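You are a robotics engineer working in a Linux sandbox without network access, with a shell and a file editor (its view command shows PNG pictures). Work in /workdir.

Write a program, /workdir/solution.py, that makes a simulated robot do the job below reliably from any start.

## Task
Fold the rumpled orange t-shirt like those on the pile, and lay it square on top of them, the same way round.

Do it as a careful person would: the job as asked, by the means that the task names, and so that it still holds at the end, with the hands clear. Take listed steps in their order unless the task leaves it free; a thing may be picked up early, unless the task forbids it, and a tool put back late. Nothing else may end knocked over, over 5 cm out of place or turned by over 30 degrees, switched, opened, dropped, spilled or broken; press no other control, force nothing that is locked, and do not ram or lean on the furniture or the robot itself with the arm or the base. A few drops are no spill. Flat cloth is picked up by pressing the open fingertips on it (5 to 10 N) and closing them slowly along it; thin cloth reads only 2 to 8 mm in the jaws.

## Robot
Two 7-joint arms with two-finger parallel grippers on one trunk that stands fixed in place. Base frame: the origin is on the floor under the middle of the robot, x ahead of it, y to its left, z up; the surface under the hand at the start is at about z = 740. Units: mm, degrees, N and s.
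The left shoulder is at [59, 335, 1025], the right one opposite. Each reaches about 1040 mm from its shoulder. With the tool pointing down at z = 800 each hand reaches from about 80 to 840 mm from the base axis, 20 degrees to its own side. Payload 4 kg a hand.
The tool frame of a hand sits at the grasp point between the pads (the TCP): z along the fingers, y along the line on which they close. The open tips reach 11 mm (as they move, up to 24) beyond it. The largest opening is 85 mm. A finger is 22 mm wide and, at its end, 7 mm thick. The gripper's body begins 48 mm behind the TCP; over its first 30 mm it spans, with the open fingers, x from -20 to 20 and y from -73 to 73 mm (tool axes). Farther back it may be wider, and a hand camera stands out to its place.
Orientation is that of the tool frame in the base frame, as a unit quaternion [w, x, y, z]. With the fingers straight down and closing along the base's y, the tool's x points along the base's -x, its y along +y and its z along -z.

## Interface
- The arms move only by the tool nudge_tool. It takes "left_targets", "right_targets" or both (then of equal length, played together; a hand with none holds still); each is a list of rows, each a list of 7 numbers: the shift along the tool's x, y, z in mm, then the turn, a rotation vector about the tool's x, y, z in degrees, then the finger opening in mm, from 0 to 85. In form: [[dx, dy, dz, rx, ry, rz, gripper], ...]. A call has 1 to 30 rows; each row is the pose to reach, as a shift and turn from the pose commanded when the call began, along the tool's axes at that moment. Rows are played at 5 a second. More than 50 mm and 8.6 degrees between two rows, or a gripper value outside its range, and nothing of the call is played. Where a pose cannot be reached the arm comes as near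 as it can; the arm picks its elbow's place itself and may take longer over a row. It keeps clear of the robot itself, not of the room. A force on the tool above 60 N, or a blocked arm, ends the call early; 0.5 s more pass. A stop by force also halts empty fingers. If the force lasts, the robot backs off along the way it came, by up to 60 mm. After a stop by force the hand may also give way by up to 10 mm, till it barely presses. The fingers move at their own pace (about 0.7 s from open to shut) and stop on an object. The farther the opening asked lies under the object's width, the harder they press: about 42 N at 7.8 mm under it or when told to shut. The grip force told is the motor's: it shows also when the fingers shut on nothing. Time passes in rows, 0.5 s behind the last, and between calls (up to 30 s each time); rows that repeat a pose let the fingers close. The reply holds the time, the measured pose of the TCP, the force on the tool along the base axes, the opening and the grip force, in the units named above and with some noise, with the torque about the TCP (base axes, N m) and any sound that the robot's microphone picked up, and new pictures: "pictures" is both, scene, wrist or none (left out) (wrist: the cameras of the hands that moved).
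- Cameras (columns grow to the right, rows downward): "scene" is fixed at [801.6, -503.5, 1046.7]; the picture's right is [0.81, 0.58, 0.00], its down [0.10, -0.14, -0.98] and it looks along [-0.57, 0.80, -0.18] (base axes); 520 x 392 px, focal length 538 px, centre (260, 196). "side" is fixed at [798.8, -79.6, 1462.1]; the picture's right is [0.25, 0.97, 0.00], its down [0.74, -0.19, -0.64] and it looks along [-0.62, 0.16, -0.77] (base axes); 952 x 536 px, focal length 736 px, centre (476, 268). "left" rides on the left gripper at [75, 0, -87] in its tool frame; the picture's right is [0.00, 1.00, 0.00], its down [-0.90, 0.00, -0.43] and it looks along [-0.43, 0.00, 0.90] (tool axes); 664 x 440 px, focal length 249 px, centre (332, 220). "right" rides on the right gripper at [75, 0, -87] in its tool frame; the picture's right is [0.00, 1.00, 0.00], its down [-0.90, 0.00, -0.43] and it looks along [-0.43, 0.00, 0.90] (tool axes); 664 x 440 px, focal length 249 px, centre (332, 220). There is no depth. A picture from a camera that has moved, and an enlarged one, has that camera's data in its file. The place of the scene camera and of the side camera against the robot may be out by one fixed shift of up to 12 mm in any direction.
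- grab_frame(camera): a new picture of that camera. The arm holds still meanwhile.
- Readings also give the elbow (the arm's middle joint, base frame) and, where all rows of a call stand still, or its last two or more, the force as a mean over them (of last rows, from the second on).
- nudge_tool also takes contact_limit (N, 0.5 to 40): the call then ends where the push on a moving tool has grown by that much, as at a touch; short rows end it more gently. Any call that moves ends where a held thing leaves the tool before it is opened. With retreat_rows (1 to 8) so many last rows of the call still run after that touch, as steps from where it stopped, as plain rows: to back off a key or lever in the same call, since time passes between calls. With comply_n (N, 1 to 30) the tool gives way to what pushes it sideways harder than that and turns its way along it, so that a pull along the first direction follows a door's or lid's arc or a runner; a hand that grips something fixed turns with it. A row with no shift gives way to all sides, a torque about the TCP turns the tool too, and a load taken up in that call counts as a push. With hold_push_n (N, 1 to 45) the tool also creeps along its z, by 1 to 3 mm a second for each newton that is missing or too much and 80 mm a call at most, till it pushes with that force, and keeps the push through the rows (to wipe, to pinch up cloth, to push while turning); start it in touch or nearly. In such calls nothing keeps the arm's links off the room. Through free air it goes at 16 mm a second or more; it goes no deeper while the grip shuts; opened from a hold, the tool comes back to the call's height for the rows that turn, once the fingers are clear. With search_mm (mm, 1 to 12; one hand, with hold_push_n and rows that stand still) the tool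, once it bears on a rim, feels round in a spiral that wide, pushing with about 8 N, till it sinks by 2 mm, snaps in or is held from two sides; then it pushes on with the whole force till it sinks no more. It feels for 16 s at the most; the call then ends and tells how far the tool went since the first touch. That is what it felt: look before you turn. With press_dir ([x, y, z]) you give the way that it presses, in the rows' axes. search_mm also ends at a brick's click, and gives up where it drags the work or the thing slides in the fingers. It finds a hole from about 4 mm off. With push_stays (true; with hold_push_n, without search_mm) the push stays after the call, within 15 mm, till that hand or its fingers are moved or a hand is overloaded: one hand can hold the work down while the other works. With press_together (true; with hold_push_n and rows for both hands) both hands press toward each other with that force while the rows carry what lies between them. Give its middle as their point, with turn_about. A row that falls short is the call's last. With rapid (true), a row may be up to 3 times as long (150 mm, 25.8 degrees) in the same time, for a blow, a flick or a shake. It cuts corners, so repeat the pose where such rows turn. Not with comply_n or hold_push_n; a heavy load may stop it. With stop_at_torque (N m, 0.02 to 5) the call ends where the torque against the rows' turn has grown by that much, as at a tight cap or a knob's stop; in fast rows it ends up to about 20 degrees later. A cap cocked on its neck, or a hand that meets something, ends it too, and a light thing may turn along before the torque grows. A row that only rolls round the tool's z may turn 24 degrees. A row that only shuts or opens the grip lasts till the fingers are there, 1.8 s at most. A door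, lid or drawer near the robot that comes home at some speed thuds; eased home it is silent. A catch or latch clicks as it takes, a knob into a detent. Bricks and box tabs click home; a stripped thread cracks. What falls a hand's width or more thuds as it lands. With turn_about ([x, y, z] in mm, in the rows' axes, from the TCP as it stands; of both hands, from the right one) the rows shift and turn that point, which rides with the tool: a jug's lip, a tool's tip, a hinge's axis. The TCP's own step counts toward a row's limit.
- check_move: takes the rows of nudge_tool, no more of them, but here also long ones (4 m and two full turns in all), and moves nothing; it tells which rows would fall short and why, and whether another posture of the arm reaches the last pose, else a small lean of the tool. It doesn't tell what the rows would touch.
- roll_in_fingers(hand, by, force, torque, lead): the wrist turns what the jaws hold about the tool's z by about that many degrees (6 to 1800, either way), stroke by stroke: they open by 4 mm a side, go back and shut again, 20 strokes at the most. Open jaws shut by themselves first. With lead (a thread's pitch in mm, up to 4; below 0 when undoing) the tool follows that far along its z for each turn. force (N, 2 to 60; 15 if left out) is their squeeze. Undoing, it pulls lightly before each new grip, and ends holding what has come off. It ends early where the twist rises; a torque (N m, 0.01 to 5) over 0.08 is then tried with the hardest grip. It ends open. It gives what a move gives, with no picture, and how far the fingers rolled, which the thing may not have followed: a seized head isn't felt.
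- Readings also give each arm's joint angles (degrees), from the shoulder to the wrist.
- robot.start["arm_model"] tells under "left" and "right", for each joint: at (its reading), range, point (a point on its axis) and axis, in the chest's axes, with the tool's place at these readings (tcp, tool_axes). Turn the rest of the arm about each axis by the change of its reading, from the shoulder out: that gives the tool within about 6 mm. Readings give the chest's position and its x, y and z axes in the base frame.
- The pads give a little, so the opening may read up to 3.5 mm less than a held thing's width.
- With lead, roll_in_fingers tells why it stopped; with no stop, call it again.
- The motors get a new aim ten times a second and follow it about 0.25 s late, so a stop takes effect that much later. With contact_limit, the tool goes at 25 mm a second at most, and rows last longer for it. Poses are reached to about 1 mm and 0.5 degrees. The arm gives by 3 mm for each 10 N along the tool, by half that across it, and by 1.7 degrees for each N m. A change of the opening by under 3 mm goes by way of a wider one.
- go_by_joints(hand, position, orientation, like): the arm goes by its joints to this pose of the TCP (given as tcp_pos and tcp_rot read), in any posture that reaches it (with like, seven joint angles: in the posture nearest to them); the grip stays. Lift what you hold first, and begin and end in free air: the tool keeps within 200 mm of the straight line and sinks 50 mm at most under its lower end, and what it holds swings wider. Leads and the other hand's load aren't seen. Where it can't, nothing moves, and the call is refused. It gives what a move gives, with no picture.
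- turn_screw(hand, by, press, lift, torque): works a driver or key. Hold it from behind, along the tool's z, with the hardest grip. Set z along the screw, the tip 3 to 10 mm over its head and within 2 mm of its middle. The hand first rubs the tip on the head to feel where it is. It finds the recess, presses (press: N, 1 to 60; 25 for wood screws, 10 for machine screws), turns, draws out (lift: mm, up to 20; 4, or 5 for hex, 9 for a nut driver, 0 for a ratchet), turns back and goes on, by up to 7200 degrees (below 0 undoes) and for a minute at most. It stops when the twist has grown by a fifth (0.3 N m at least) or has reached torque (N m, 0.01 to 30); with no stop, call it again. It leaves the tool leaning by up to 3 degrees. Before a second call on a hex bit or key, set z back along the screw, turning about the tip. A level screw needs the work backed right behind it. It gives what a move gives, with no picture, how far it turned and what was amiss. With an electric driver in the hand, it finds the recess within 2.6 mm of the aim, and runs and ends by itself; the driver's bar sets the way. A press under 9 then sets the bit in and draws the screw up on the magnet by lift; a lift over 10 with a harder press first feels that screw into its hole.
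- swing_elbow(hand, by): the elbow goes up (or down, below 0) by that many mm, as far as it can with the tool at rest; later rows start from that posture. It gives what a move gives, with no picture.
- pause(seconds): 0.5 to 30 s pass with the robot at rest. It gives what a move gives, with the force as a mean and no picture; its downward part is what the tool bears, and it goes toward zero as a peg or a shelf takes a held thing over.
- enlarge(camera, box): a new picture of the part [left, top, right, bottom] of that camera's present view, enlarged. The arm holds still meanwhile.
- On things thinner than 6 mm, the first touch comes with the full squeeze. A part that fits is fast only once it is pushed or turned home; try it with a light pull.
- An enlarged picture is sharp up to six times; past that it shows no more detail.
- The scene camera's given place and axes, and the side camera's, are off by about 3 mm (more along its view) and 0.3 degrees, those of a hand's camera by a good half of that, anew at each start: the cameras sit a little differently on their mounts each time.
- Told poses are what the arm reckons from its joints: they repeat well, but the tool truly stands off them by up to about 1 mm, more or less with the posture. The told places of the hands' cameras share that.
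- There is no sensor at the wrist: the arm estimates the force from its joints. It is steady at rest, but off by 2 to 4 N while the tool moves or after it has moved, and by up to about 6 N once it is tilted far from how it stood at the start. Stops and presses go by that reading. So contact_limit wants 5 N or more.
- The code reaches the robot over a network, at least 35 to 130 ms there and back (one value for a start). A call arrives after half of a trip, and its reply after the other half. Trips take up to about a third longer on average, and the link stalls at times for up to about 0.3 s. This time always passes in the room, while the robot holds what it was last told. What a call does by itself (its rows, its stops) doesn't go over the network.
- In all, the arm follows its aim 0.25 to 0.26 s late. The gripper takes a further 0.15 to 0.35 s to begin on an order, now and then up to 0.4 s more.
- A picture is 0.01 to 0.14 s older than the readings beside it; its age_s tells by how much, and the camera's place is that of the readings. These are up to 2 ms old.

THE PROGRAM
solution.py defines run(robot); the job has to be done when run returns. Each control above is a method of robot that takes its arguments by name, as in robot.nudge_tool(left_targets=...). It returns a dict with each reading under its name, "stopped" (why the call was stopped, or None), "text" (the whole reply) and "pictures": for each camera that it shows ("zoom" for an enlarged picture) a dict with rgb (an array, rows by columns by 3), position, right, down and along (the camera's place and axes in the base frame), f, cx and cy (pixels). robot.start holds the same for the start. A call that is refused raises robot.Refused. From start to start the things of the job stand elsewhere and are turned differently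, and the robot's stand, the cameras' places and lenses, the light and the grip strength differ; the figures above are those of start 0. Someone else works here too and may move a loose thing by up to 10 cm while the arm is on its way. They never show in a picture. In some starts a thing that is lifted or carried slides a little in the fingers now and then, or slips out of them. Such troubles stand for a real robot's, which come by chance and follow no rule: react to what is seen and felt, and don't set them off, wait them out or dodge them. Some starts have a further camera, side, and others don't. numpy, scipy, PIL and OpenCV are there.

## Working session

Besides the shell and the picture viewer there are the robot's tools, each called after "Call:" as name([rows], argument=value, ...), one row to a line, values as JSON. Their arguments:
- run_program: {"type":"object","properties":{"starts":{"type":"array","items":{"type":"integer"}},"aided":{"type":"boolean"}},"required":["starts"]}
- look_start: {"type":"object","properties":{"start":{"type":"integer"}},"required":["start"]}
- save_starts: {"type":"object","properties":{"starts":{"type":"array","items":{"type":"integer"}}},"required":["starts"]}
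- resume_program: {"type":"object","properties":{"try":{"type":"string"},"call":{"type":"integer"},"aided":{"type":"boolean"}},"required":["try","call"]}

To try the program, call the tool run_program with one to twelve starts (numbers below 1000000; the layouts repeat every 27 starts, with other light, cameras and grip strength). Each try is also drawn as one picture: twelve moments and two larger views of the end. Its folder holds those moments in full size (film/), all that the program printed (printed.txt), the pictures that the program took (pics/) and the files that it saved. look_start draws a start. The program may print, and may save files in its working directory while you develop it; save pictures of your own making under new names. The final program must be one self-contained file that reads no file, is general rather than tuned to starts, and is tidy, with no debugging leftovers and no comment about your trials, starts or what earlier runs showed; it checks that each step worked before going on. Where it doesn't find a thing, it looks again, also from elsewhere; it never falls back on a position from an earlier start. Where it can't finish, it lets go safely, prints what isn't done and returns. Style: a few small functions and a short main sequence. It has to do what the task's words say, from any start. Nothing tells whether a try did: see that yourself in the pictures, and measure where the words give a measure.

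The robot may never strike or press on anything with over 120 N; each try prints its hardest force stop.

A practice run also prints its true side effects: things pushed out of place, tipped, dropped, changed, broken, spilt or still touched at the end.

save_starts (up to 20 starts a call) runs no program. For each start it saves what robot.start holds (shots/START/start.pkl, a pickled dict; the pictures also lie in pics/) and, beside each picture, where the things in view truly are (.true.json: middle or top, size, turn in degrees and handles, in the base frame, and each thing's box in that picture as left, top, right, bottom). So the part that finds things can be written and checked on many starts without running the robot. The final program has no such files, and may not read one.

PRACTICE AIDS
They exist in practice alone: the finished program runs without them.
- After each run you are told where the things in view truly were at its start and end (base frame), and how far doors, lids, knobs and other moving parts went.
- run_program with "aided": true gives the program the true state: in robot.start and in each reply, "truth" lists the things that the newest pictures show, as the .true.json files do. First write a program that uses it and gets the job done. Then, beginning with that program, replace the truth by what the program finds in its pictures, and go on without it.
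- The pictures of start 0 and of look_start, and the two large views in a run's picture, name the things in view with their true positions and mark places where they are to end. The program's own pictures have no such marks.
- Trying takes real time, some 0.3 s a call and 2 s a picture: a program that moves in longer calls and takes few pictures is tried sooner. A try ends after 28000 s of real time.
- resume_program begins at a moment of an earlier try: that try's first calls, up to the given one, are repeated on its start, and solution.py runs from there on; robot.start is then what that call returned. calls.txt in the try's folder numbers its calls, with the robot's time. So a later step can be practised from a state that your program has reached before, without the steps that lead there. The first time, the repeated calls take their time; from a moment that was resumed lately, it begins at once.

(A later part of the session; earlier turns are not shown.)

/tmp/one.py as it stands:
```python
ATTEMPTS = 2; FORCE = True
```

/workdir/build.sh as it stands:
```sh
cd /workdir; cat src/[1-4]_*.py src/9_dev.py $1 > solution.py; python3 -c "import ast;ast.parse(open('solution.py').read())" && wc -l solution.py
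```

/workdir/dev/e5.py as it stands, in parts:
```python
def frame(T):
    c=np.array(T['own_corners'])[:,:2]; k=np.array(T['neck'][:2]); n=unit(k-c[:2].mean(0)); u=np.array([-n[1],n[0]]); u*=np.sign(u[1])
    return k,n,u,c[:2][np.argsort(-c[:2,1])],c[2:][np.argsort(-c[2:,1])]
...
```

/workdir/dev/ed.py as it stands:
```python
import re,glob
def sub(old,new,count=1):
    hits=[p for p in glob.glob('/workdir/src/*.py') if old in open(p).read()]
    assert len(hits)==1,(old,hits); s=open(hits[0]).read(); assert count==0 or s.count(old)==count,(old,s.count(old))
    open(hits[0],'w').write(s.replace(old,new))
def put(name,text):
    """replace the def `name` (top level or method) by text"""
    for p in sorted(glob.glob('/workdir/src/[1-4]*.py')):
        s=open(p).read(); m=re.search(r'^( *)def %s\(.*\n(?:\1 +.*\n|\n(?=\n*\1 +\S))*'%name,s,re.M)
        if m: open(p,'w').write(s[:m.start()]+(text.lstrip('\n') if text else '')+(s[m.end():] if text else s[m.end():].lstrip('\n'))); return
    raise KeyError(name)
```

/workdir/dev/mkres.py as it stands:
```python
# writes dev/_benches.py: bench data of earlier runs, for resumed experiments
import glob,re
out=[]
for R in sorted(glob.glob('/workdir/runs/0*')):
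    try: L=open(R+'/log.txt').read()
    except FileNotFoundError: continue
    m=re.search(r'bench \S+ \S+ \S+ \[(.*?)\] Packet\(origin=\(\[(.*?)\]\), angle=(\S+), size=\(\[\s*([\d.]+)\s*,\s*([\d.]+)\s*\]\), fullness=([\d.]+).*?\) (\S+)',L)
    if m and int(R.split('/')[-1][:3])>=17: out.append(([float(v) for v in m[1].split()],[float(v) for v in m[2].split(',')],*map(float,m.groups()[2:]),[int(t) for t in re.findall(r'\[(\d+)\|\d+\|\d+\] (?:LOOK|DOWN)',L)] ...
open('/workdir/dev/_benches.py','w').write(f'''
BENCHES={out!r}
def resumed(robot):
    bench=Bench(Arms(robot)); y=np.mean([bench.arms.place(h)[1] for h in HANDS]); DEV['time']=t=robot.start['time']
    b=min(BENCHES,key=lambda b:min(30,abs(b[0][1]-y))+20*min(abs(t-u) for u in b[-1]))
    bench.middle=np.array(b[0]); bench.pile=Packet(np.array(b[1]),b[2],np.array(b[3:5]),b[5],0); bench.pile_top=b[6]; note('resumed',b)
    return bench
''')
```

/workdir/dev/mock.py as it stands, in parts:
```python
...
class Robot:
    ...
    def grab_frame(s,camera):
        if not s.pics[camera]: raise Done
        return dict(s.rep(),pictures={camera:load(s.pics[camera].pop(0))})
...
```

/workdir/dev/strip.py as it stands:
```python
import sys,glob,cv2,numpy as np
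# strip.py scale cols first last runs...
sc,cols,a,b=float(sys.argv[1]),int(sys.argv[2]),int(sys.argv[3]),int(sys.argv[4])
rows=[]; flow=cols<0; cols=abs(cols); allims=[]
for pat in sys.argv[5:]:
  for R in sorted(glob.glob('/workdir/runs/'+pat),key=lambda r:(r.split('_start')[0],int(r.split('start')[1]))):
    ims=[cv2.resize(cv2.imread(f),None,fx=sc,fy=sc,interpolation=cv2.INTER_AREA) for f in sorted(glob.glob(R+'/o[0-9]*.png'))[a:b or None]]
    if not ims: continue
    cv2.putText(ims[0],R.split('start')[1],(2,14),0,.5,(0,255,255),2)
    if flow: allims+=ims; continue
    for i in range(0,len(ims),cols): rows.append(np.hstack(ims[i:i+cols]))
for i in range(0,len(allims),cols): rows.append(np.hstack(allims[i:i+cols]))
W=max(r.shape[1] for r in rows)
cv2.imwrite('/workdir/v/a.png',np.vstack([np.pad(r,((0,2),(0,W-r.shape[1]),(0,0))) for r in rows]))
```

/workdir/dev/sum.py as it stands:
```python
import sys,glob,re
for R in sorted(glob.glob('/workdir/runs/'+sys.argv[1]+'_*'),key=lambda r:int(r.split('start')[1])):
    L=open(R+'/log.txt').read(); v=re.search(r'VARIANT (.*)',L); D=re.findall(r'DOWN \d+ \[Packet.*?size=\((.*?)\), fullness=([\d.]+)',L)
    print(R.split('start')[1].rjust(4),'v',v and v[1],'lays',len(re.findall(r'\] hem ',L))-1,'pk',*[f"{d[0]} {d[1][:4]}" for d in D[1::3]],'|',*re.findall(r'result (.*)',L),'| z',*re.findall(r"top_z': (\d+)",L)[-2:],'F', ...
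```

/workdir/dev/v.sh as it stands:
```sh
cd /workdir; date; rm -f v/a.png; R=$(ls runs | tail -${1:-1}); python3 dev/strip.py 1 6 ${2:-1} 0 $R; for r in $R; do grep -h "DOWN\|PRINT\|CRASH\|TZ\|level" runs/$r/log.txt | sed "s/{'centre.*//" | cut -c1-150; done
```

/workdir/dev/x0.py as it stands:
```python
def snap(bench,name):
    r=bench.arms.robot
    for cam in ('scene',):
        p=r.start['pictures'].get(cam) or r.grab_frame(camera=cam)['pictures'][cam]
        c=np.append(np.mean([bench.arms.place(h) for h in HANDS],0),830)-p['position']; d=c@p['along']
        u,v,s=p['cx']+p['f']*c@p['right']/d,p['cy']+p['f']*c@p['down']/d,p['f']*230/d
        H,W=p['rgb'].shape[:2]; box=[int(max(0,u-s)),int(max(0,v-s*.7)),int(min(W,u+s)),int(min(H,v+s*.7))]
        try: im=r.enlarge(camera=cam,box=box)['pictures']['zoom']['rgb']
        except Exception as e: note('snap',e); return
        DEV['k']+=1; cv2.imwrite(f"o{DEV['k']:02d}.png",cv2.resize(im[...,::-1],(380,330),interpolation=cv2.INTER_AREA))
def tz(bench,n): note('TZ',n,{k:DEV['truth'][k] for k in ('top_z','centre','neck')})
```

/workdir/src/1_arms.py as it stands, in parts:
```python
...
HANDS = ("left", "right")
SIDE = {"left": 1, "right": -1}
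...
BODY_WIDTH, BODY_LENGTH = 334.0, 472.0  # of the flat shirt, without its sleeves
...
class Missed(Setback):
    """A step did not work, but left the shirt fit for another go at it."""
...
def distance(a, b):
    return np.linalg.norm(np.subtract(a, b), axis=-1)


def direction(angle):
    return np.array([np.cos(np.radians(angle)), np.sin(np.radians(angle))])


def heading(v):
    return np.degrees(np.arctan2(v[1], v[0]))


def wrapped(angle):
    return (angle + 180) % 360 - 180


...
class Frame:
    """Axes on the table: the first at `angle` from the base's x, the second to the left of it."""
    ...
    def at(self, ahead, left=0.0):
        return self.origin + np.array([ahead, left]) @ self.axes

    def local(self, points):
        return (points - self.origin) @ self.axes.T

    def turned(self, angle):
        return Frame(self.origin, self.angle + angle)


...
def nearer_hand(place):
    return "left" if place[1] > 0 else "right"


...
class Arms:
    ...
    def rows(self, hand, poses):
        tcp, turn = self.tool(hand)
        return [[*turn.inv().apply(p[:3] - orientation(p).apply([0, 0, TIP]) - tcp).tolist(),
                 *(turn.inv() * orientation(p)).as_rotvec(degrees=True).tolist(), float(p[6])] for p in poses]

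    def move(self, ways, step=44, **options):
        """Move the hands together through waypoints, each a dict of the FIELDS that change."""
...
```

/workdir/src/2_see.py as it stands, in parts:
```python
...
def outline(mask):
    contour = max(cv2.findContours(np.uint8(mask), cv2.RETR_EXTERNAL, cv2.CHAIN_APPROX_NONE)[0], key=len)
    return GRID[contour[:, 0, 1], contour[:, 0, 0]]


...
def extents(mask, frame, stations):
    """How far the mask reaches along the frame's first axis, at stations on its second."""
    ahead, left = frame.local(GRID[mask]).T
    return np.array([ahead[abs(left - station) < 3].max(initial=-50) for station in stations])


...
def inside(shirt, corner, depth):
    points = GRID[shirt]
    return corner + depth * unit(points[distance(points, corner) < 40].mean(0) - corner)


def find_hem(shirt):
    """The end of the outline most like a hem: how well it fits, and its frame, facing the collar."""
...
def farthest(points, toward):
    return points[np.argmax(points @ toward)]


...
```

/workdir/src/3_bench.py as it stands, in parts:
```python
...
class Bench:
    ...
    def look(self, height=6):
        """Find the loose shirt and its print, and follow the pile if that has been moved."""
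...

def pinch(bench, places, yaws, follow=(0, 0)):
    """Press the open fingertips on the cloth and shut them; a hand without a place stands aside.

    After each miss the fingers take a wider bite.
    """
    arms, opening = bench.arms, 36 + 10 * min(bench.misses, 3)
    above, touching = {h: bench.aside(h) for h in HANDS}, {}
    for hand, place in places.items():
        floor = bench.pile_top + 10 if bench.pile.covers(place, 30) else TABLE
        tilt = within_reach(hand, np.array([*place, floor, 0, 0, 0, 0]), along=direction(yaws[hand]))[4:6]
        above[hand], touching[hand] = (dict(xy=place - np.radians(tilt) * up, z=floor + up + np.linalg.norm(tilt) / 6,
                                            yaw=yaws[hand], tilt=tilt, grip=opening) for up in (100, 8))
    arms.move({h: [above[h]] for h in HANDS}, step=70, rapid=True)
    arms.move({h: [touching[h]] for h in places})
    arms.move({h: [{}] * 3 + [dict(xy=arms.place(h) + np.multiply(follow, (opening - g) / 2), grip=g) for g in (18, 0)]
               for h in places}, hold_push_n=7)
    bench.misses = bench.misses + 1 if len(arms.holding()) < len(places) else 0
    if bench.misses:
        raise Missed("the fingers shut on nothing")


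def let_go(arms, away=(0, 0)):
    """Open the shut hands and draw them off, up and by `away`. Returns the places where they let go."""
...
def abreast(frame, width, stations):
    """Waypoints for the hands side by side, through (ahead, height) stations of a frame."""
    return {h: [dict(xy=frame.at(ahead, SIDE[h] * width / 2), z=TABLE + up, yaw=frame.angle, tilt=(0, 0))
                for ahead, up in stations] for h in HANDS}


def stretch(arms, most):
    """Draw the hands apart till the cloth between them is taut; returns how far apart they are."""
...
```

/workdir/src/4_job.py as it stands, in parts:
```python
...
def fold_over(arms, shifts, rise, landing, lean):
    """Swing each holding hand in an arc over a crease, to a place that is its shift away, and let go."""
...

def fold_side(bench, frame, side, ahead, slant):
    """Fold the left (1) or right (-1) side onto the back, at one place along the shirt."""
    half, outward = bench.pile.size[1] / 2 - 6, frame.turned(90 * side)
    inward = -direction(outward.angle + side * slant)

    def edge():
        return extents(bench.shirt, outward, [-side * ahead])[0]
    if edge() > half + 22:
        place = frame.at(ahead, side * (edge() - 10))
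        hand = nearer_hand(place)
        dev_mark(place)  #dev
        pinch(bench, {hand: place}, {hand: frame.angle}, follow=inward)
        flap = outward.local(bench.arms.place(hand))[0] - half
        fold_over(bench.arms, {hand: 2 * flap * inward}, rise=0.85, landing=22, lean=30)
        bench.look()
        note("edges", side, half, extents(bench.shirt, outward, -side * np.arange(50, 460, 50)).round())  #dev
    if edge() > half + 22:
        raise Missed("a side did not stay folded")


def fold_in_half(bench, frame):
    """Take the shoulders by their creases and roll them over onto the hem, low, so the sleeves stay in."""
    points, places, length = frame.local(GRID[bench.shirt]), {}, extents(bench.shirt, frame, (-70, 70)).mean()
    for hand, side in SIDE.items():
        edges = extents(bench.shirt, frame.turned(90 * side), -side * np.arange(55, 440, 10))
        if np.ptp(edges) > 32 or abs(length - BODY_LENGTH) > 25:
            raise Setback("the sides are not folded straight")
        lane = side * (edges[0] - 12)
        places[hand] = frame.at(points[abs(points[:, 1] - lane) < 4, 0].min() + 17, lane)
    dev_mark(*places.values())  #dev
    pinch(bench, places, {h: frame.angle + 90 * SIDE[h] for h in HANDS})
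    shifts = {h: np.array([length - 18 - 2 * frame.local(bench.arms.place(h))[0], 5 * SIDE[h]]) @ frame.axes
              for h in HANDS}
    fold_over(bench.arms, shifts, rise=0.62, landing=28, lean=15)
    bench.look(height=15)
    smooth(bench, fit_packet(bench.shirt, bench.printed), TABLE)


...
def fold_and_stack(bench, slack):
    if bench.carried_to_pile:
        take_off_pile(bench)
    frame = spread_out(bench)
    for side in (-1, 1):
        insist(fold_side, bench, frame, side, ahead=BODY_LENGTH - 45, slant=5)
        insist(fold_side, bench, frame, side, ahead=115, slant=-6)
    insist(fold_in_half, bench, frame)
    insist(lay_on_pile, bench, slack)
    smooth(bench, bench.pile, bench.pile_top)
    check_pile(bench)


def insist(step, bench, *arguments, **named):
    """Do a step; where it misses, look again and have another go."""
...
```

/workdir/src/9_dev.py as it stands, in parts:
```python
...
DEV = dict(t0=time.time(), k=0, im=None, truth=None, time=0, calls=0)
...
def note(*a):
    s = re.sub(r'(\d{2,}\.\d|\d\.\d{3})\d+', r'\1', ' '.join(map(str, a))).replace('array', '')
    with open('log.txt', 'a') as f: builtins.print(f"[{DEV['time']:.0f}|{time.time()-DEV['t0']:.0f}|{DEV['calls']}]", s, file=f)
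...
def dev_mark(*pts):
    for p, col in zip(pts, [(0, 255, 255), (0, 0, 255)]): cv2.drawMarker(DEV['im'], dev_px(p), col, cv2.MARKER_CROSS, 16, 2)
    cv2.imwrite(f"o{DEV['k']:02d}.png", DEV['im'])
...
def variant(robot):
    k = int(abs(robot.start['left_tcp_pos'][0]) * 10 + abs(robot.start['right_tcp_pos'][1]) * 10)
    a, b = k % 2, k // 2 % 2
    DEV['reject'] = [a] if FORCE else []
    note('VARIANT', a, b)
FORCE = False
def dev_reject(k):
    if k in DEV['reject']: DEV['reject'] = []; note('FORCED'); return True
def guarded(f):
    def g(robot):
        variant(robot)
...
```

```bash
cd /workdir && cp -r src src_v28 && python3 - <<'E'
import sys; sys.path.insert(0,'dev')
from ed import *
put('fold_side','''
def fold_flap(bench, frame, side, part):
    """Fold the left (1) or right (-1) side onto the back by its "hem" or its "sleeve", if that sticks out."""
    half, outward = bench.pile.size[1] / 2 - 3, frame.turned(90 * side)
    inward = -direction(outward.angle + side * DEV[part])

    def handle():
        rim = frame.local(outline(bench.shirt)) * (1, side)
        if part == "sleeve":
            return farthest(rim[rim[:, 0] < BODY_LENGTH / 2], (-0.25, 1))
        return farthest(rim[abs(rim[:, 0] - farthest(rim, (1, 1))[0] + 28) < 4], (0, 1))
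    ahead, edge = handle()
    if edge > half + 20:
        place = frame.at(ahead, side * (edge - 12))
        hand = nearer_hand(place)
        dev_mark(place)  #dev
        pinch(bench, {hand: place}, {hand: frame.angle}, follow=inward)
        flap = max(outward.local(bench.arms.place(hand))[0] - half, 20)
        fold_over(bench.arms, {hand: 2 * flap * inward}, rise=0.85, landing=22, lean=30)
        bench.look()
        note("edges", side, half, extents(bench.shirt, outward, -side * np.arange(50, 460, 50)).round(), dev_tips(frame))  #dev
    if handle()[1] > half + 20:
        raise Missed("a side did not stay folded")
''')
sub('''    for side in (-1, 1):
        insist(fold_side, bench, frame, side, ahead=BODY_LENGTH - 45, slant=5)
        insist(fold_side, bench, frame, side, ahead=115, slant=-6)
''','''    for side in (-1, 1, -1, 1):
        for part in ("hem", "sleeve"):
            insist(fold_flap, bench, frame, side, part)
''')
sub("def pinch(bench, places, yaws, follow=(0, 0)):","def pinch(bench, places, yaws, bite=36, follow=(0, 0)):")
sub("36 + 10 * min(bench.misses, 3)","bite + 10 * min(bench.misses, 3)")
sub("{h: frame.angle + 90 * SIDE[h] for h in HANDS})","{h: frame.angle + 90 * SIDE[h] for h in HANDS}, bite=46)")
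sub("    note('VARIANT', a, b)","    DEV['hem'], DEV['sleeve'] = (-3, -12)[a], (-6, -1)[b]\n    note('VARIANT', a, b)")
sub("FORCE = False\n","FORCE = False\ndef dev_tips(frame):\n    T = DEV['truth']\n    return T and frame.local(np.array(T['own_corners'] + [T['neck']])[:, :2]).round().astype(int).tolist()\n")
E
echo "ATTEMPTS=1" > /tmp/one.py; sh build.sh /tmp/one.py; python3 dev/mock.py 026_start1 026_start5:0.05; grep -h "edges\|PRINT" /tmp/mock/log.txt | head -8 | cut -c1-150
```

```text
905 solution.py
026_start1 returned
While spreading the shirt: a move was stopped: the held thing left the tool
Setback: a move was stopped: the held thing left the tool
Not done: the shirt does not lie neatly folded on the pile.
026_start5:0.05 returned
[59|3|52] edges -1 102.1 [121. 165. 178. 152. 114. 103. 101.  98.  90.] None
[67|3|61] edges -1 102.1 [ 97. 107. 106. 104. 105. 103. 101.  98.  90.] None
[76|4|70] edges 1 102.1 [116. 177. 203. 209. 146. 130. 107.  93.  96.] None
[84|4|79] edges 1 102.1 [98. 97. 99. 98. 98. 97. 95. 93. 96.] None
[32|7|139] PRINT While spreading the shirt: a move was stopped: the held thing left the tool
[60|8|165] edges -1 100.3 [112. 179. 195. 195. 146. 130. 108.  85.  87.] None
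[68|9|174] edges -1 100.3 [88. 91. 91. 93. 92. 98. 94. 91. 93.] None
[76|9|183] edges 1 100.3 [120. 173. 193. 185. 148. 132. 112.  91.  87.] None
```

Call:
run_program(starts=[29,31,32,34,35,36,38,40,41,43,44,45], aided=true)

```text
start 29: the program ran to its end; ended at 260 s after 113 calls; force stops 0; side effects: none; picture: runs/029_start29/film.png
truly, at the start (base frame, mm): orange t-shirt middle [551.0, 86.0, 764.0], its own corners (two of the hem, then the upper outer ends) [[487.0, 58.0, 741.0], [511.0, 68.0, 742.0], [594.0, 49.0, 741.0], [451.0, 173.0, 741.0]], the middle of its top edge [583.0, 145.0, 742.0], 21% lying open; folded orange t-shirt middle [504.0, 452.0, 771.0], turned -112.0 degrees; folded orange t-shirt middle [514.0, 455.0, 750.0], turned -114.0 degrees
truly, at the end (base frame, mm): orange t-shirt middle [494.0, 456.0, 793.0], its own corners (two of the hem, then the upper outer ends) [[584.0, 446.0, 793.0], [556.0, 393.0, 788.0], [447.0, 384.0, 791.0], [486.0, 515.0, 789.0]], the middle of its top edge [607.0, 404.0, 784.0], 29% lying open; folded orange t-shirt middle [504.0, 452.0, 771.0], turned -112.0 degrees; folded orange t-shirt middle [514.0, 455.0, 750.0], turned -114.0 degrees
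truly, parts that move: brown mailer right inner wall turns from 90 (shut) to 0 (open) degrees: 0 at the start, 0 to 0 on the way, 0 at the end; brown mailer right wall top turns from 90 (shut) to 0 (open) degrees: 0 at the start, 0 to 0 on the way, 0 at the end; brown mailer right outer wall turns from 90 (shut) to 0 (open) degrees: -0 at the start, -0 to -0 on the way, -0 at the end; brown mailer right front ear turns from 90 (shut) to 0 (open) degrees: -0 at the start, -0 to -0 on the way, -0 at the end; brown mailer right back ear turns from 90 (shut) to 0 (open) degrees: 0 at the start, 0 to 0 on the way, 0 at the end; brown mailer right lid wing turns from 90 (shut) to 0 (open) degrees: 0 at the start, 0 to 0 on the way, 0 at the end; brown mailer lid turns from 90 (shut) to 0 (open) degrees: -0 at the start, -0 to -0 on the way, -0 at the end; brown mailer back wall turns from 90 (shut) to 0 (open) degrees: -0 at the start, -0 to -0 on the way, -0 at the end

start 31: the program ran to its end; ended at 207 s after 98 calls; force stops 0; side effects: none; picture: runs/029_start31/film.png
truly, at the start (base frame, mm): orange t-shirt middle [557.0, -25.0, 764.0], its own corners (two of the hem, then the upper outer ends) [[489.0, -37.0, 741.0], [514.0, -34.0, 742.0], [591.0, -71.0, 741.0], [481.0, 83.0, 741.0]], the middle of its top edge [603.0, 25.0, 742.0], 21% lying open; folded orange t-shirt middle [576.0, 413.0, 771.0], turned -106.0 degrees; folded orange t-shirt middle [586.0, 412.0, 750.0], turned -108.0 degrees
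truly, at the end (base frame, mm): orange t-shirt middle [711.0, -64.0, 751.0], its own corners (two of the hem, then the upper outer ends) [[815.0, -32.0, 753.0], [815.0, -105.0, 749.0], [697.0, -47.0, 754.0], [701.0, -21.0, 745.0]], the middle of its top edge [831.0, -72.0, 749.0], 29% lying open
Setback: the folded shirt is not like those on the pile
Not done: the shirt does not lie neatly folded on the pile.

start 32: the program ran to its end; ended at 257 s after 114 calls; force stops 0; side effects: none; picture: runs/029_start32/film.png
truly, at the start (base frame, mm): orange t-shirt middle [446.0, 75.0, 764.0], its own corners (two of the hem, then the upper outer ends) [[380.0, 53.0, 741.0], [405.0, 61.0, 742.0], [486.0, 35.0, 741.0], [354.0, 171.0, 741.0]], the middle of its top edge [483.0, 131.0, 742.0], 21% lying open; folded orange t-shirt middle [377.0, 320.0, 771.0], turned -90.0 degrees; folded orange t-shirt middle [386.0, 323.0, 750.0], turned -92.0 degrees; green plug middle [471.0, -441.0, 746.0], turned -90.0 degrees
truly, at the end (base frame, mm): orange t-shirt middle [379.0, 314.0, 794.0], its own corners (two of the hem, then the upper outer ends) [[478.0, 351.0, 798.0], [486.0, 268.0, 790.0], [380.0, 199.0, 796.0], [366.0, 393.0, 797.0]], the middle of its top edge [496.0, 315.0, 786.0], 27% lying open; folded orange t-shirt middle [377.0, 320.0, 771.0], turned -90.0 degrees; folded orange t-shirt middle [386.0, 323.0, 750.0], turned -92.0 degrees
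truly, parts that move: brown mailer right inner wall turns from 90 (shut) to 0 (open) degrees: 0 at the start, 0 to 0 on the way, 0 at the end; brown mailer right wall top turns from 90 (shut) to 0 (open) degrees: 0 at the start, 0 to 0 on the way, 0 at the end; brown mailer right front ear turns from 90 (shut) to 0 (open) degrees: -0 at the start, -0 to -0 on the way, -0 at the end; brown mailer right outer wall turns from 90 (shut) to 0 (open) degrees: -0 at the start, -0 to -0 on the way, -0 at the end; brown mailer right back ear turns from 90 (shut) to 0 (open) degrees: 0 at the start, 0 to 0 on the way, 0 at the end; brown mailer right lid wing turns from 90 (shut) to 0 (open) degrees: 0 at the start, 0 to 0 on the way, 0 at the end; brown mailer back wall turns from 90 (shut) to 0 (open) degrees: -0 at the start, -0 to -0 on the way, -0 at the end; brown mailer lid turns from 90 (shut) to 0 (open) degrees: -0 at the start, -0 to -0 on the way, -0 at the end
Setback: the shirt does not lie square on the pile
Not done: the shirt does not lie neatly folded on the pile.

start 34: the program ran to its end; ended at 260 s after 113 calls; force stops 0; side effects: none; picture: runs/029_start34/film.png
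truly, at the start (base frame, mm): orange t-shirt middle [559.0, 86.0, 764.0], its own corners (two of the hem, then the upper outer ends) [[491.0, 72.0, 741.0], [517.0, 76.0, 742.0], [594.0, 42.0, 741.0], [479.0, 192.0, 741.0]], the middle of its top edge [603.0, 137.0, 742.0], 21% lying open; folded orange t-shirt middle [462.0, 475.0, 771.0], turned -90.0 degrees; green plug middle [571.0, -391.0, 746.0], turned -90.0 degrees; folded orange t-shirt middle [471.0, 479.0, 750.0], turned -92.0 degrees
truly, at the end (base frame, mm): orange t-shirt middle [465.0, 476.0, 794.0], its own corners (two of the hem, then the upper outer ends) [[560.0, 503.0, 795.0], [535.0, 427.0, 791.0], [460.0, 379.0, 798.0], [455.0, 545.0, 791.0]], the middle of its top edge [582.0, 482.0, 782.0], 29% lying open; folded orange t-shirt middle [462.0, 475.0, 771.0], turned -90.0 degrees; folded orange t-shirt middle [471.0, 479.0, 750.0], turned -92.0 degrees
truly, parts that move: brown mailer right inner wall turns from 90 (shut) to 0 (open) degrees: 0 at the start, 0 to 0 on the way, 0 at the end; brown mailer right wall top turns from 90 (shut) to 0 (open) degrees: 0 at the start, 0 to 0 on the way, 0 at the end; brown mailer right front ear turns from 90 (shut) to 0 (open) degrees: -0 at the start, -0 to -0 on the way, -0 at the end; brown mailer right outer wall turns from 90 (shut) to 0 (open) degrees: -0 at the start, -0 to -0 on the way, -0 at the end; brown mailer right back ear turns from 90 (shut) to 0 (open) degrees: 0 at the start, 0 to 0 on the way, 0 at the end; brown mailer front wall turns from 90 (shut) to 0 (open) degrees: 0 at the start, 0 to 0 on the way, 0 at the end; brown mailer right lid wing turns from 90 (shut) to 0 (open) degrees: 0 at the start, 0 to 0 on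 the way, 0 at the end; brown mailer back wall turns from 90 (shut) to 0 (open) degrees: -0 at the start, -0 to -0 on the way, -0 at the end

start 35: the program ran to its end; ended at 267 s after 114 calls; force stops 0; side effects: none; picture: runs/029_start35/film.png
truly, at the start (base frame, mm): orange t-shirt middle [551.0, -149.0, 764.0], its own corners (two of the hem, then the upper outer ends) [[490.0, -181.0, 741.0], [513.0, -170.0, 742.0], [597.0, -182.0, 741.0], [445.0, -70.0, 741.0]], the middle of its top edge [579.0, -87.0, 742.0], 21% lying open; folded orange t-shirt middle [529.0, 209.0, 771.0], turned -64.0 degrees; folded orange t-shirt middle [536.0, 217.0, 750.0], turned -67.0 degrees; green plug middle [571.0, -591.0, 746.0], turned -90.0 degrees; sensor carton middle [590.0, 478.0, 750.0], turned -76.0 degrees
truly, at the end (base frame, mm): orange t-shirt middle [524.0, 213.0, 795.0], its own corners (two of the hem, then the upper outer ends) [[597.0, 273.0, 793.0], [608.0, 234.0, 791.0], [562.0, 105.0, 787.0], [459.0, 308.0, 783.0]], the middle of its top edge [624.0, 265.0, 788.0], 27% lying open; folded orange t-shirt middle [529.0, 209.0, 771.0], turned -64.0 degrees; folded orange t-shirt middle [536.0, 217.0, 750.0], turned -67.0 degrees
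truly, parts that move: brown mailer right inner wall turns from 90 (shut) to 0 (open) degrees: 0 at the start, 0 to 0 on the way, 0 at the end; brown mailer right wall top turns from 90 (shut) to 0 (open) degrees: 0 at the start, 0 to 0 on the way, 0 at the end; brown mailer right outer wall turns from 90 (shut) to 0 (open) degrees: -0 at the start, -0 to -0 on the way, -0 at the end; brown mailer right front ear turns from 90 (shut) to 0 (open) degrees: -0 at the start, -0 to -0 on the way, -0 at the end; brown mailer right back ear turns from 90 (shut) to 0 (open) degrees: 0 at the start, 0 to 0 on the way, 0 at the end; brown mailer right lid wing turns from 90 (shut) to 0 (open) degrees: 0 at the start, 0 to 0 on the way, 0 at the end; brown mailer back wall turns from 90 (shut) to 0 (open) degrees: -0 at the start, -0 to -0 on the way, -0 at the end; brown mailer lid turns from 90 (shut) to 0 (open) degrees: -0 at the start, -0 to -0 on the way, -0 at the end

start 36: the program ran to its end; ended at 215 s after 98 calls; force stops 0; side effects: none; picture: runs/029_start36/film.png
truly, at the start (base frame, mm): orange t-shirt middle [566.0, 96.0, 764.0], its own corners (two of the hem, then the upper outer ends) [[500.0, 77.0, 741.0], [525.0, 83.0, 742.0], [605.0, 55.0, 741.0], [478.0, 195.0, 741.0]], the middle of its top edge [606.0, 151.0, 742.0], 20% lying open; folded orange t-shirt middle [489.0, 441.0, 771.0], turned -79.0 degrees; folded orange t-shirt middle [501.0, 454.0, 750.0], turned -82.0 degrees; sensor carton middle [590.0, 678.0, 750.0], turned -76.0 degrees
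truly, at the end (base frame, mm): orange t-shirt middle [661.0, -23.0, 752.0], its own corners (two of the hem, then the upper outer ends) [[744.0, 6.0, 750.0], [742.0, -51.0, 751.0], [645.0, -118.0, 756.0], [639.0, 13.0, 745.0]], the middle of its top edge [777.0, -8.0, 748.0], 29% lying open; folded orange t-shirt middle [489.0, 441.0, 771.0], turned -79.0 degrees
Setback: the folded shirt is not like those on the pile
Not done: the shirt does not lie neatly folded on the pile.

start 38: the program ran to its end; ended at 193 s after 91 calls; force stops 0; side effects: none; picture: runs/029_start38/film.png
truly, at the start (base frame, mm): orange t-shirt middle [362.0, 130.0, 764.0], its own corners (two of the hem, then the upper outer ends) [[295.0, 148.0, 741.0], [320.0, 140.0, 742.0], [374.0, 75.0, 741.0], [338.0, 260.0, 741.0]], the middle of its top edge [424.0, 157.0, 742.0], 21% lying open; folded orange t-shirt middle [388.0, 510.0, 771.0], turned -85.0 degrees; folded orange t-shirt middle [401.0, 518.0, 750.0], turned -88.0 degrees; green plug middle [471.0, -341.0, 746.0], turned -90.0 degrees
truly, at the end (base frame, mm): orange t-shirt middle [486.0, 34.0, 749.0], its own corners (two of the hem, then the upper outer ends) [[712.0, 58.0, 756.0], [700.0, -29.0, 762.0], [404.0, -10.0, 777.0], [401.0, 80.0, 758.0]], the middle of its top edge [277.0, 39.0, 742.0], 50% lying open
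Setback: the sides are not folded straight
Not done: the shirt does not lie neatly folded on the pile.

start 40: the program ran to its end; ended at 213 s after 98 calls; force stops 0; side effects: none; picture: runs/029_start40/film.png
truly, at the start (base frame, mm): orange t-shirt middle [481.0, -15.0, 764.0], its own corners (two of the hem, then the upper outer ends) [[415.0, -35.0, 741.0], [439.0, -29.0, 742.0], [520.0, -55.0, 741.0], [390.0, 82.0, 741.0]], the middle of its top edge [519.0, 41.0, 742.0], 20% lying open; green plug middle [521.0, -441.0, 746.0], turned -90.0 degrees; folded orange t-shirt middle [395.0, 428.0, 771.0], turned -90.0 degrees; folded orange t-shirt middle [404.0, 431.0, 750.0], turned -93.0 degrees
truly, at the end (base frame, mm): orange t-shirt middle [635.0, -33.0, 752.0], its own corners (two of the hem, then the upper outer ends) [[732.0, 4.0, 754.0], [726.0, -71.0, 749.0], [642.0, -158.0, 760.0], [609.0, 44.0, 749.0]], the middle of its top edge [756.0, -28.0, 745.0], 29% lying open; folded orange t-shirt middle [395.0, 428.0, 771.0], turned -90.0 degrees
truly, parts that move: brown mailer right inner wall turns from 90 (shut) to 0 (open) degrees: 0 at the start, 0 to 0 on the way, 0 at the end
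Setback: the folded shirt is not like those on the pile
Not done: the shirt does not lie neatly folded on the pile.

start 41: the program ran to its end; ended at 247 s after 114 calls; force stops 0; side effects: none; picture: runs/029_start41/film.png
truly, at the start (base frame, mm): orange t-shirt middle [549.0, -193.0, 764.0], its own corners (two of the hem, then the upper outer ends) [[480.0, -191.0, 741.0], [506.0, -193.0, 742.0], [573.0, -244.0, 741.0], [496.0, -72.0, 741.0]], the middle of its top edge [604.0, -153.0, 742.0], 21% lying open; folded orange t-shirt middle [506.0, 69.0, 771.0], turned -95.0 degrees; folded orange t-shirt middle [515.0, 68.0, 750.0], turned -97.0 degrees; green plug middle [571.0, -691.0, 746.0], turned -90.0 degrees
truly, at the end (base frame, mm): orange t-shirt middle [663.0, -367.0, 752.0], its own corners (two of the hem, then the upper outer ends) [[766.0, -257.0, 742.0], [731.0, -395.0, 749.0], [659.0, -446.0, 758.0], [629.0, -301.0, 745.0]], the middle of its top edge [773.0, -361.0, 748.0], 28% lying open
Trying again: a side did not stay folded
Setback: the folded shirt is not like those on the pile
Not done: the shirt does not lie neatly folded on the pile.

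start 43: the program ran to its end; ended at 213 s after 98 calls; force stops 0; side effects: none; picture: runs/029_start43/film.png
truly, at the start (base frame, mm): orange t-shirt middle [544.0, 53.0, 764.0], its own corners (two of the hem, then the upper outer ends) [[478.0, 34.0, 741.0], [503.0, 40.0, 742.0], [583.0, 12.0, 741.0], [456.0, 152.0, 741.0]], the middle of its top edge [584.0, 108.0, 742.0], 21% lying open; folded orange t-shirt middle [478.0, 334.0, 771.0], turned -115.0 degrees; folded orange t-shirt middle [488.0, 339.0, 750.0], turned -118.0 degrees
truly, at the end (base frame, mm): orange t-shirt middle [657.0, -122.0, 752.0], its own corners (two of the hem, then the upper outer ends) [[749.0, -118.0, 753.0], [741.0, -173.0, 748.0], [630.0, -183.0, 751.0], [648.0, -33.0, 752.0]], the middle of its top edge [777.0, -143.0, 746.0], 29% lying open; folded orange t-shirt middle [478.0, 334.0, 771.0], turned -115.0 degrees
Setback: the folded shirt is not like those on the pile
Not done: the shirt does not lie neatly folded on the pile.

start 44: the program ran to its end; ended at 207 s after 98 calls; force stops 0; side effects: none; picture: runs/029_start44/film.png
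truly, at the start (base frame, mm): orange t-shirt middle [576.0, -16.0, 764.0], its own corners (two of the hem, then the upper outer ends) [[518.0, -53.0, 741.0], [540.0, -40.0, 742.0], [625.0, -44.0, 741.0], [463.0, 54.0, 741.0]], the middle of its top edge [598.0, 48.0, 742.0], 20% lying open; folded orange t-shirt middle [557.0, 295.0, 771.0], turned -86.0 degrees; folded orange t-shirt middle [568.0, 302.0, 750.0], turned -89.0 degrees
truly, at the end (base frame, mm): orange t-shirt middle [710.0, -128.0, 754.0], its own corners (two of the hem, then the upper outer ends) [[800.0, -103.0, 754.0], [803.0, -185.0, 750.0], [680.0, -158.0, 747.0], [752.0, -47.0, 758.0]], the middle of its top edge [797.0, -123.0, 769.0], 27% lying open
Setback: the folded shirt is not like those on the pile
Not done: the shirt does not lie neatly folded on the pile.

start 45: the program ran to its end; ended at 291 s after 123 calls; force stops 0; side effects: none; picture: runs/029_start45/film.png
truly, at the start (base frame, mm): orange t-shirt middle [431.0, 76.0, 764.0], its own corners (two of the hem, then the upper outer ends) [[361.0, 73.0, 741.0], [387.0, 74.0, 742.0], [458.0, 27.0, 741.0], [369.0, 193.0, 741.0]], the middle of its top edge [482.0, 120.0, 742.0], 21% lying open; folded orange t-shirt middle [441.0, 501.0, 771.0], turned -92.0 degrees; folded orange t-shirt middle [450.0, 503.0, 750.0], turned -94.0 degrees; green plug middle [521.0, -341.0, 746.0], turned -90.0 degrees
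truly, at the end (base frame, mm): orange t-shirt middle [442.0, 502.0, 794.0], its own corners (two of the hem, then the upper outer ends) [[554.0, 542.0, 791.0], [539.0, 436.0, 794.0], [416.0, 426.0, 791.0], [424.0, 577.0, 791.0]], the middle of its top edge [557.0, 507.0, 789.0], 26% lying open; folded orange t-shirt middle [441.0, 501.0, 771.0], turned -92.0 degrees
truly, parts that move: brown mailer right inner wall turns from 90 (shut) to 0 (open) degrees: 0 at the start, 0 to 0 on the way, 0 at the end
```

```bash
cd /workdir; python3 dev/sum.py 029; cat > dev/folds.py <<'E'
# rows of the folding stage (from the last flat look on)
import sys,glob,re,cv2,numpy as np
sc=float(sys.argv[1]); per=int(sys.argv[2]); pick=[int(k) for k in sys.argv[3].split(',')]; rows=[]
for pat in sys.argv[4:]:
  for R in sorted(glob.glob('/workdir/runs/'+pat),key=lambda r:int(r.split('start')[1])):
    L=open(R+'/log.txt').read(); i=L.find('edges')
    if i<0: continue
    k=int(re.findall(r'LOOK (\d+)',L[:L.rfind('flat?',0,i)])[-1]); ims=[]
    for j in pick:
        im=cv2.imread(f'{R}/o{k+j:02d}.png') if glob.glob(f'{R}/o{k+j:02d}.png') else np.zeros((330,380,3),'u1')
        ims.append(cv2.resize(im[15:315,45:335],None,fx=sc,fy=sc,interpolation=cv2.INTER_AREA))
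    cv2.putText(ims[0],R.split('start')[1]+' v'+re.search('VARIANT (.*)',L)[1],(2,14),0,.5,(0,255,255),2); rows.append(np.hstack(ims))
while len(rows)%per: rows.append(rows[0]*0)
cv2.imwrite('/workdir/v/a.png',np.vstack([np.hstack(rows[i:i+per]) for i in range(0,len(rows),per)]))
E
python3 dev/folds.py 0.56 2 0,1,2,3,4,7 '029_*'
```

```text
  29 v 0 1 lays 3 pk [238.4, 218.5] 0.88 | [ 5.4 11.4] [10.5 18.7] 0.885 -0.458 | z 775 810 F 12.0
  31 v 0 1 lays 3 pk [233.6, 227.6] 0.89 | | z 772 772 F 9.1
  32 v 0 0 lays 3 pk [229.4, 205.5] 0.89 | [7.3 4.4] [2.  2.5] 0.874 1.284 | z 772 814 F 9.6
  34 v 0 0 lays 3 pk [234.7, 222.7] 0.89 | [ 8.3 10.3] [ 4.8 20.5] 0.913 0.837 | z 776 813 F 9.0
  35 v 1 0 lays 3 pk [229.8, 217.9] 0.88 | [ 4.1 10.3] [1.6 9.2] 0.883 1.216 | z 778 817 F 9.2
  36 v 1 1 lays 3 pk [231.4, 231.4] 0.87 | | z 776 776 F 7.2
  38 v 1 0 lays 4 pk | | z 791 789 F 7.8
  40 v 0 0 lays 3 pk [240.4, 227.4] 0.86 | | z 777 777 F 7.6
  41 v 1 0 lays 3 pk [227.6, 230. ] 0.87 | | z 774 774 F 7.8
  43 v 0 1 lays 3 pk [233.3, 235.7] 0.86 | | z 773 773 F 7.6
  44 v 0 0 lays 3 pk [214.4, 216.2] 0.82 | | z 787 787 F 7.3
  45 v 0 0 lays 4 pk [231. , 206.1] 0.91 | [8.5 1.2] [4.9 1.4] 0.920 1.459 | z 778 817 F 8.3
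```

View /workdir/v/a.png

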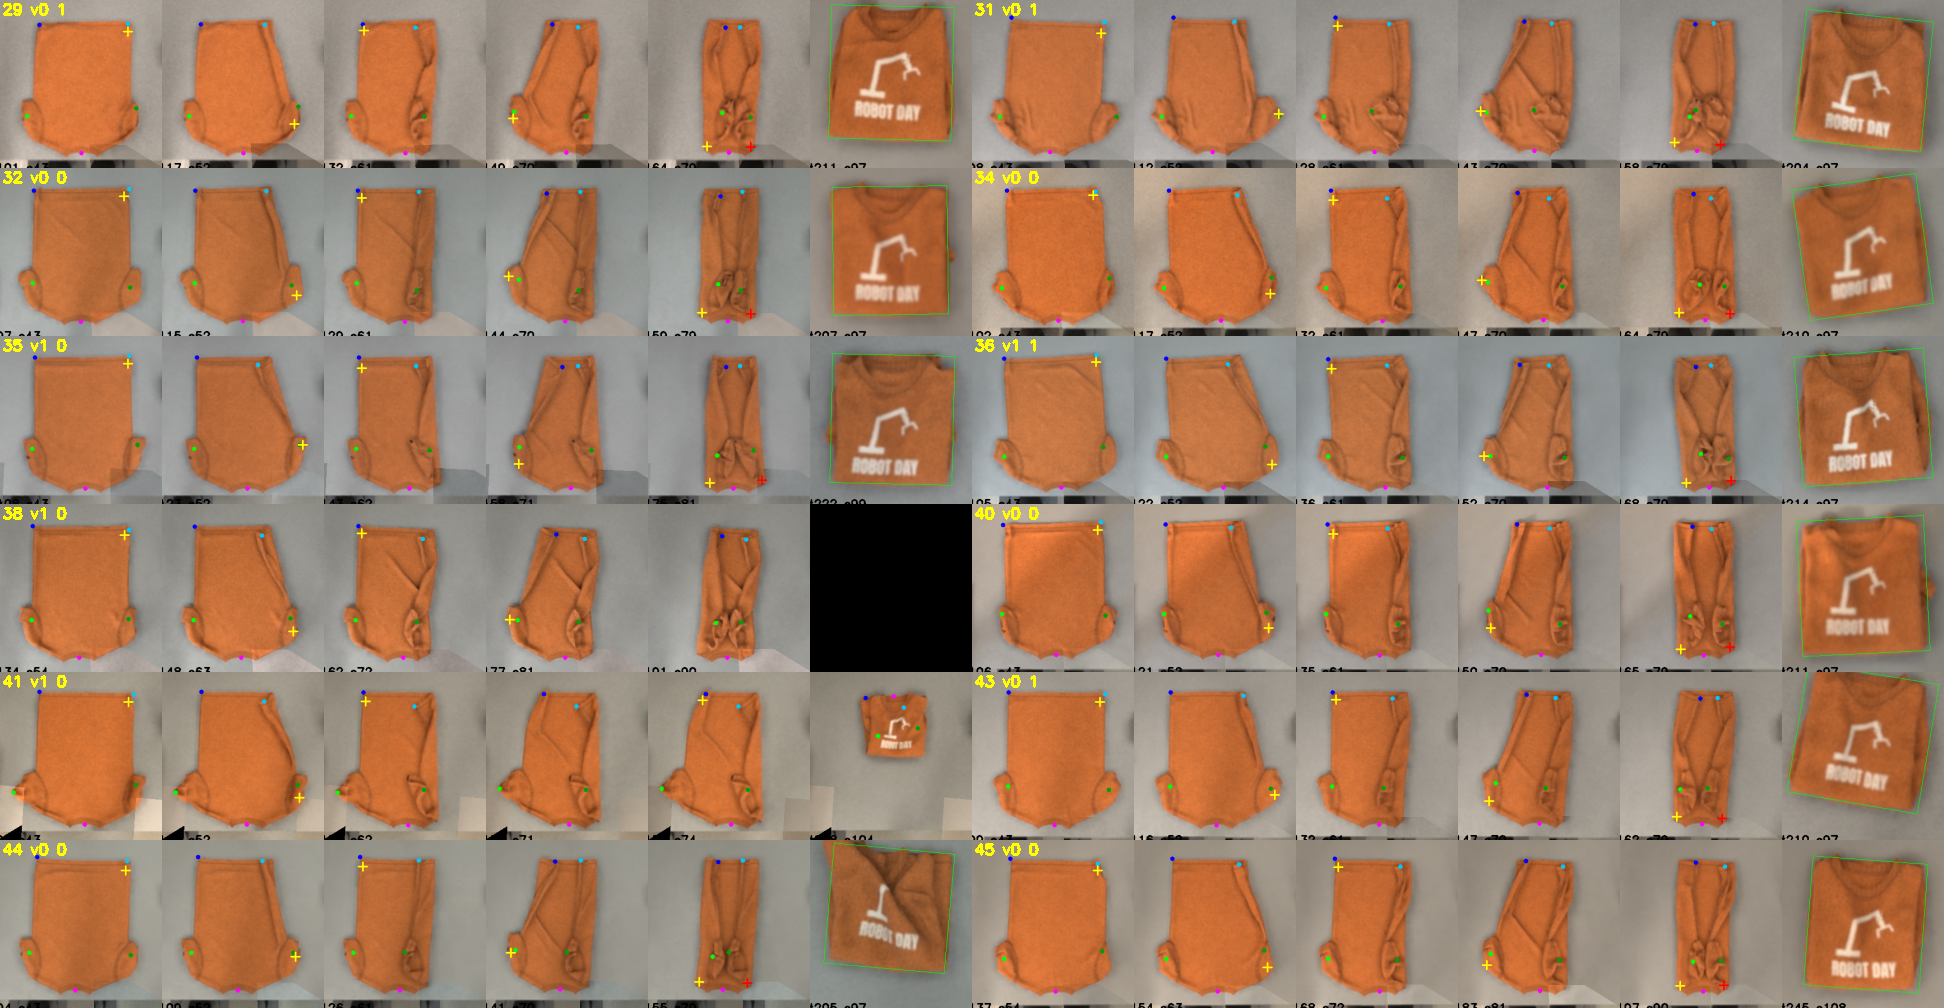

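```bash
cd /workdir && grep -h "LOOK" runs/029_start32/log.txt | head -5; sed -n 28,34p runs/029_start32/calls.txt | cut -c1-80; ls runs/029_start{32,34,40,29}/pics/000*png; python3 dev/mkres.py; cat > dev/x1.py <<'E'
def hem_grip(bench):
    bench.look(); fit,hem=find_hem(bench.shirt)
    rim = outline(bench.shirt); rim = rim[hem.local(rim)[:, 0] < 100]
    left,right = [inside(bench.shirt, farthest(rim, direction(hem.angle + turn)), 19) for turn in (-135, 135)]
    start, width = wrapped(heading(left - right) - 90), distance(left, right)
    pinch(bench, dict(left=left, right=right), dict(left=start, right=start))
    return (left+right)/2,start,width
def snap2(bench,z=900,size=260,cam='scene',at=None):
    r=bench.arms.robot
    if cam not in DEV: DEV[cam]=r.grab_frame(camera=cam)['pictures'][cam]
    p=DEV[cam]
    c=np.append(np.mean([bench.arms.place(h) for h in HANDS],0) if at is None else at,z)-p['position']; d=c@p['along']
    u,v,s=p['cx']+p['f']*c@p['right']/d,p['cy']+p['f']*c@p['down']/d,p['f']*size/d
    H,W=p['rgb'].shape[:2]; box=[int(max(0,u-s)),int(max(0,v-s*.87)),int(min(W,u+s)),int(min(H,v+s*.87))]
    try: rep=r.enlarge(camera=cam,box=box)
    except Exception as e: note('snap',e); return
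    for t in rep.get('truth') or []:
        if t['name']=='orange t-shirt': note('TZ',np.int32(t['own_corners']+[t['neck']]).tolist())
    DEV['k']+=1; cv2.imwrite(f"o{DEV['k']:02d}.png",cv2.resize(rep['pictures']['zoom']['rgb'][...,::-1],(380,330),interpolation=cv2.INTER_AREA))
E
cat dev/_benches.py dev/x0.py dev/x1.py > /tmp/x.py; cat >> /tmp/x.py <<'E'
@guarded
def run(robot):
    bench=resumed(robot); arms=bench.arms
    mid,start,width=hem_grip(bench)
    for share, up in ((0, 80), (0.3, 200), (0.55, 300), (0.8, 400), (1, 490)):
        frame = Frame(mid * (1 - share) + bench.middle * share, start*(1-share))
        arms.move(abreast(frame, min(width - 25, 450), [(0, up)]))
        if up>=300: snap2(bench)
    width=stretch(arms,560)-6
    for st in [(-285, 470), (-220, 390), (-180,350),(-140,310),(-80,250)]:
        arms.move(abreast(frame,width,[st])); snap2(bench)
    arms.move(abreast(frame,width,[(100, 70), (210, 25)])); let_go(arms); bench.look()
E
sh build.sh /tmp/x.py
```

```text
[24|19|11] LOOK 1 {'lies_open': 0.21, 'top_z': 810.0}
[47|159|21] LOOK 2 {'lies_open': 0.42, 'top_z': 791.0}
[73|384|32] LOOK 3 {'lies_open': 0.65, 'top_z': 769.0}
[97|590|43] LOOK 4 {'lies_open': 0.92, 'top_z': 771.0}
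[115|671|52] LOOK 5 {'lies_open': 0.85, 'top_z': 771.0}
28 69.5 s nudge_tool
29 70.6 s nudge_tool
30 72.8 s nudge_tool
31 72.8 s grab_frame
32 72.9 s grab_frame
33 75.4 s nudge_tool
34 76.7 s nudge_tool
runs/029_start29/pics/000_left.png
runs/029_start29/pics/000_right.png
runs/029_start29/pics/000_scene.png
runs/029_start29/pics/000_side.png
runs/029_start32/pics/000_left.png
runs/029_start32/pics/000_right.png
runs/029_start32/pics/000_scene.png
runs/029_start32/pics/000_side.png
runs/029_start34/pics/000_left.png
runs/029_start34/pics/000_right.png
runs/029_start34/pics/000_scene.png
runs/029_start34/pics/000_side.png
runs/029_start40/pics/000_left.png
runs/029_start40/pics/000_right.png
runs/029_start40/pics/000_scene.png
runs/029_start40/pics/000_side.png
953 solution.py
```

Call:
resume_program(try="029_start32", call=32, aided=true)

```text
start 32: the program ran to its end; ended at 104 s after 32 calls; force stops 0; side effects: none; picture: runs/030_start32/film.png
truly, at the start (base frame, mm): orange t-shirt middle [446.0, 75.0, 764.0], its own corners (two of the hem, then the upper outer ends) [[380.0, 53.0, 741.0], [405.0, 61.0, 742.0], [486.0, 35.0, 741.0], [354.0, 171.0, 741.0]], the middle of its top edge [483.0, 131.0, 742.0], 21% lying open; folded orange t-shirt middle [377.0, 320.0, 771.0], turned -90.0 degrees; folded orange t-shirt middle [386.0, 323.0, 750.0], turned -92.0 degrees; green plug middle [471.0, -441.0, 746.0], turned -90.0 degrees
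truly, at the end (base frame, mm): orange t-shirt middle [499.0, -107.0, 744.0], its own corners (two of the hem, then the upper outer ends) [[742.0, 64.0, 750.0], [753.0, -276.0, 750.0], [390.0, -278.0, 741.0], [412.0, 81.0, 751.0]], the middle of its top edge [280.0, -107.0, 742.0], 92% lying open
```

```bash
cd /workdir && sh dev/v.sh 1 0; python3 dev/strip.py 1 5 0 0 $(ls runs | tail -1)
```

```text
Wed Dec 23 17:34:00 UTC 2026
[85|300|9] TZ [[543, 30, 1044], [543, -261, 1031], [449, -355, 742], [429, 121, 752], [443, -127, 749]]
[87|312|10] TZ [[532, 32, 1143], [536, -257, 1131], [535, -262, 783], [556, 54, 805], [445, -121, 742]]
[88|323|11] TZ [[522, 35, 1235], [533, -254, 1223], [520, -293, 866], [529, 46, 886], [471, -107, 790]]
[92|344|13] TZ [[238, 52, 1213], [249, -270, 1202], [209, -290, 843], [230, 56, 867], [159, -104, 779]]
[93|350|14] TZ [[302, 50, 1135], [312, -271, 1121], [324, -278, 770], [327, 53, 794], [221, -109, 742]]
[94|356|15] TZ [[344, 52, 1093], [352, -270, 1081], [307, -286, 741], [337, 68, 752], [220, -109, 742]]
[95|362|16] TZ [[382, 50, 1054], [391, -271, 1041], [308, -284, 741], [341, 74, 753], [219, -109, 742]]
[96|367|17] TZ [[444, 51, 993], [452, -270, 981], [317, -281, 741], [347, 76, 751], [218, -109, 742]]
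```

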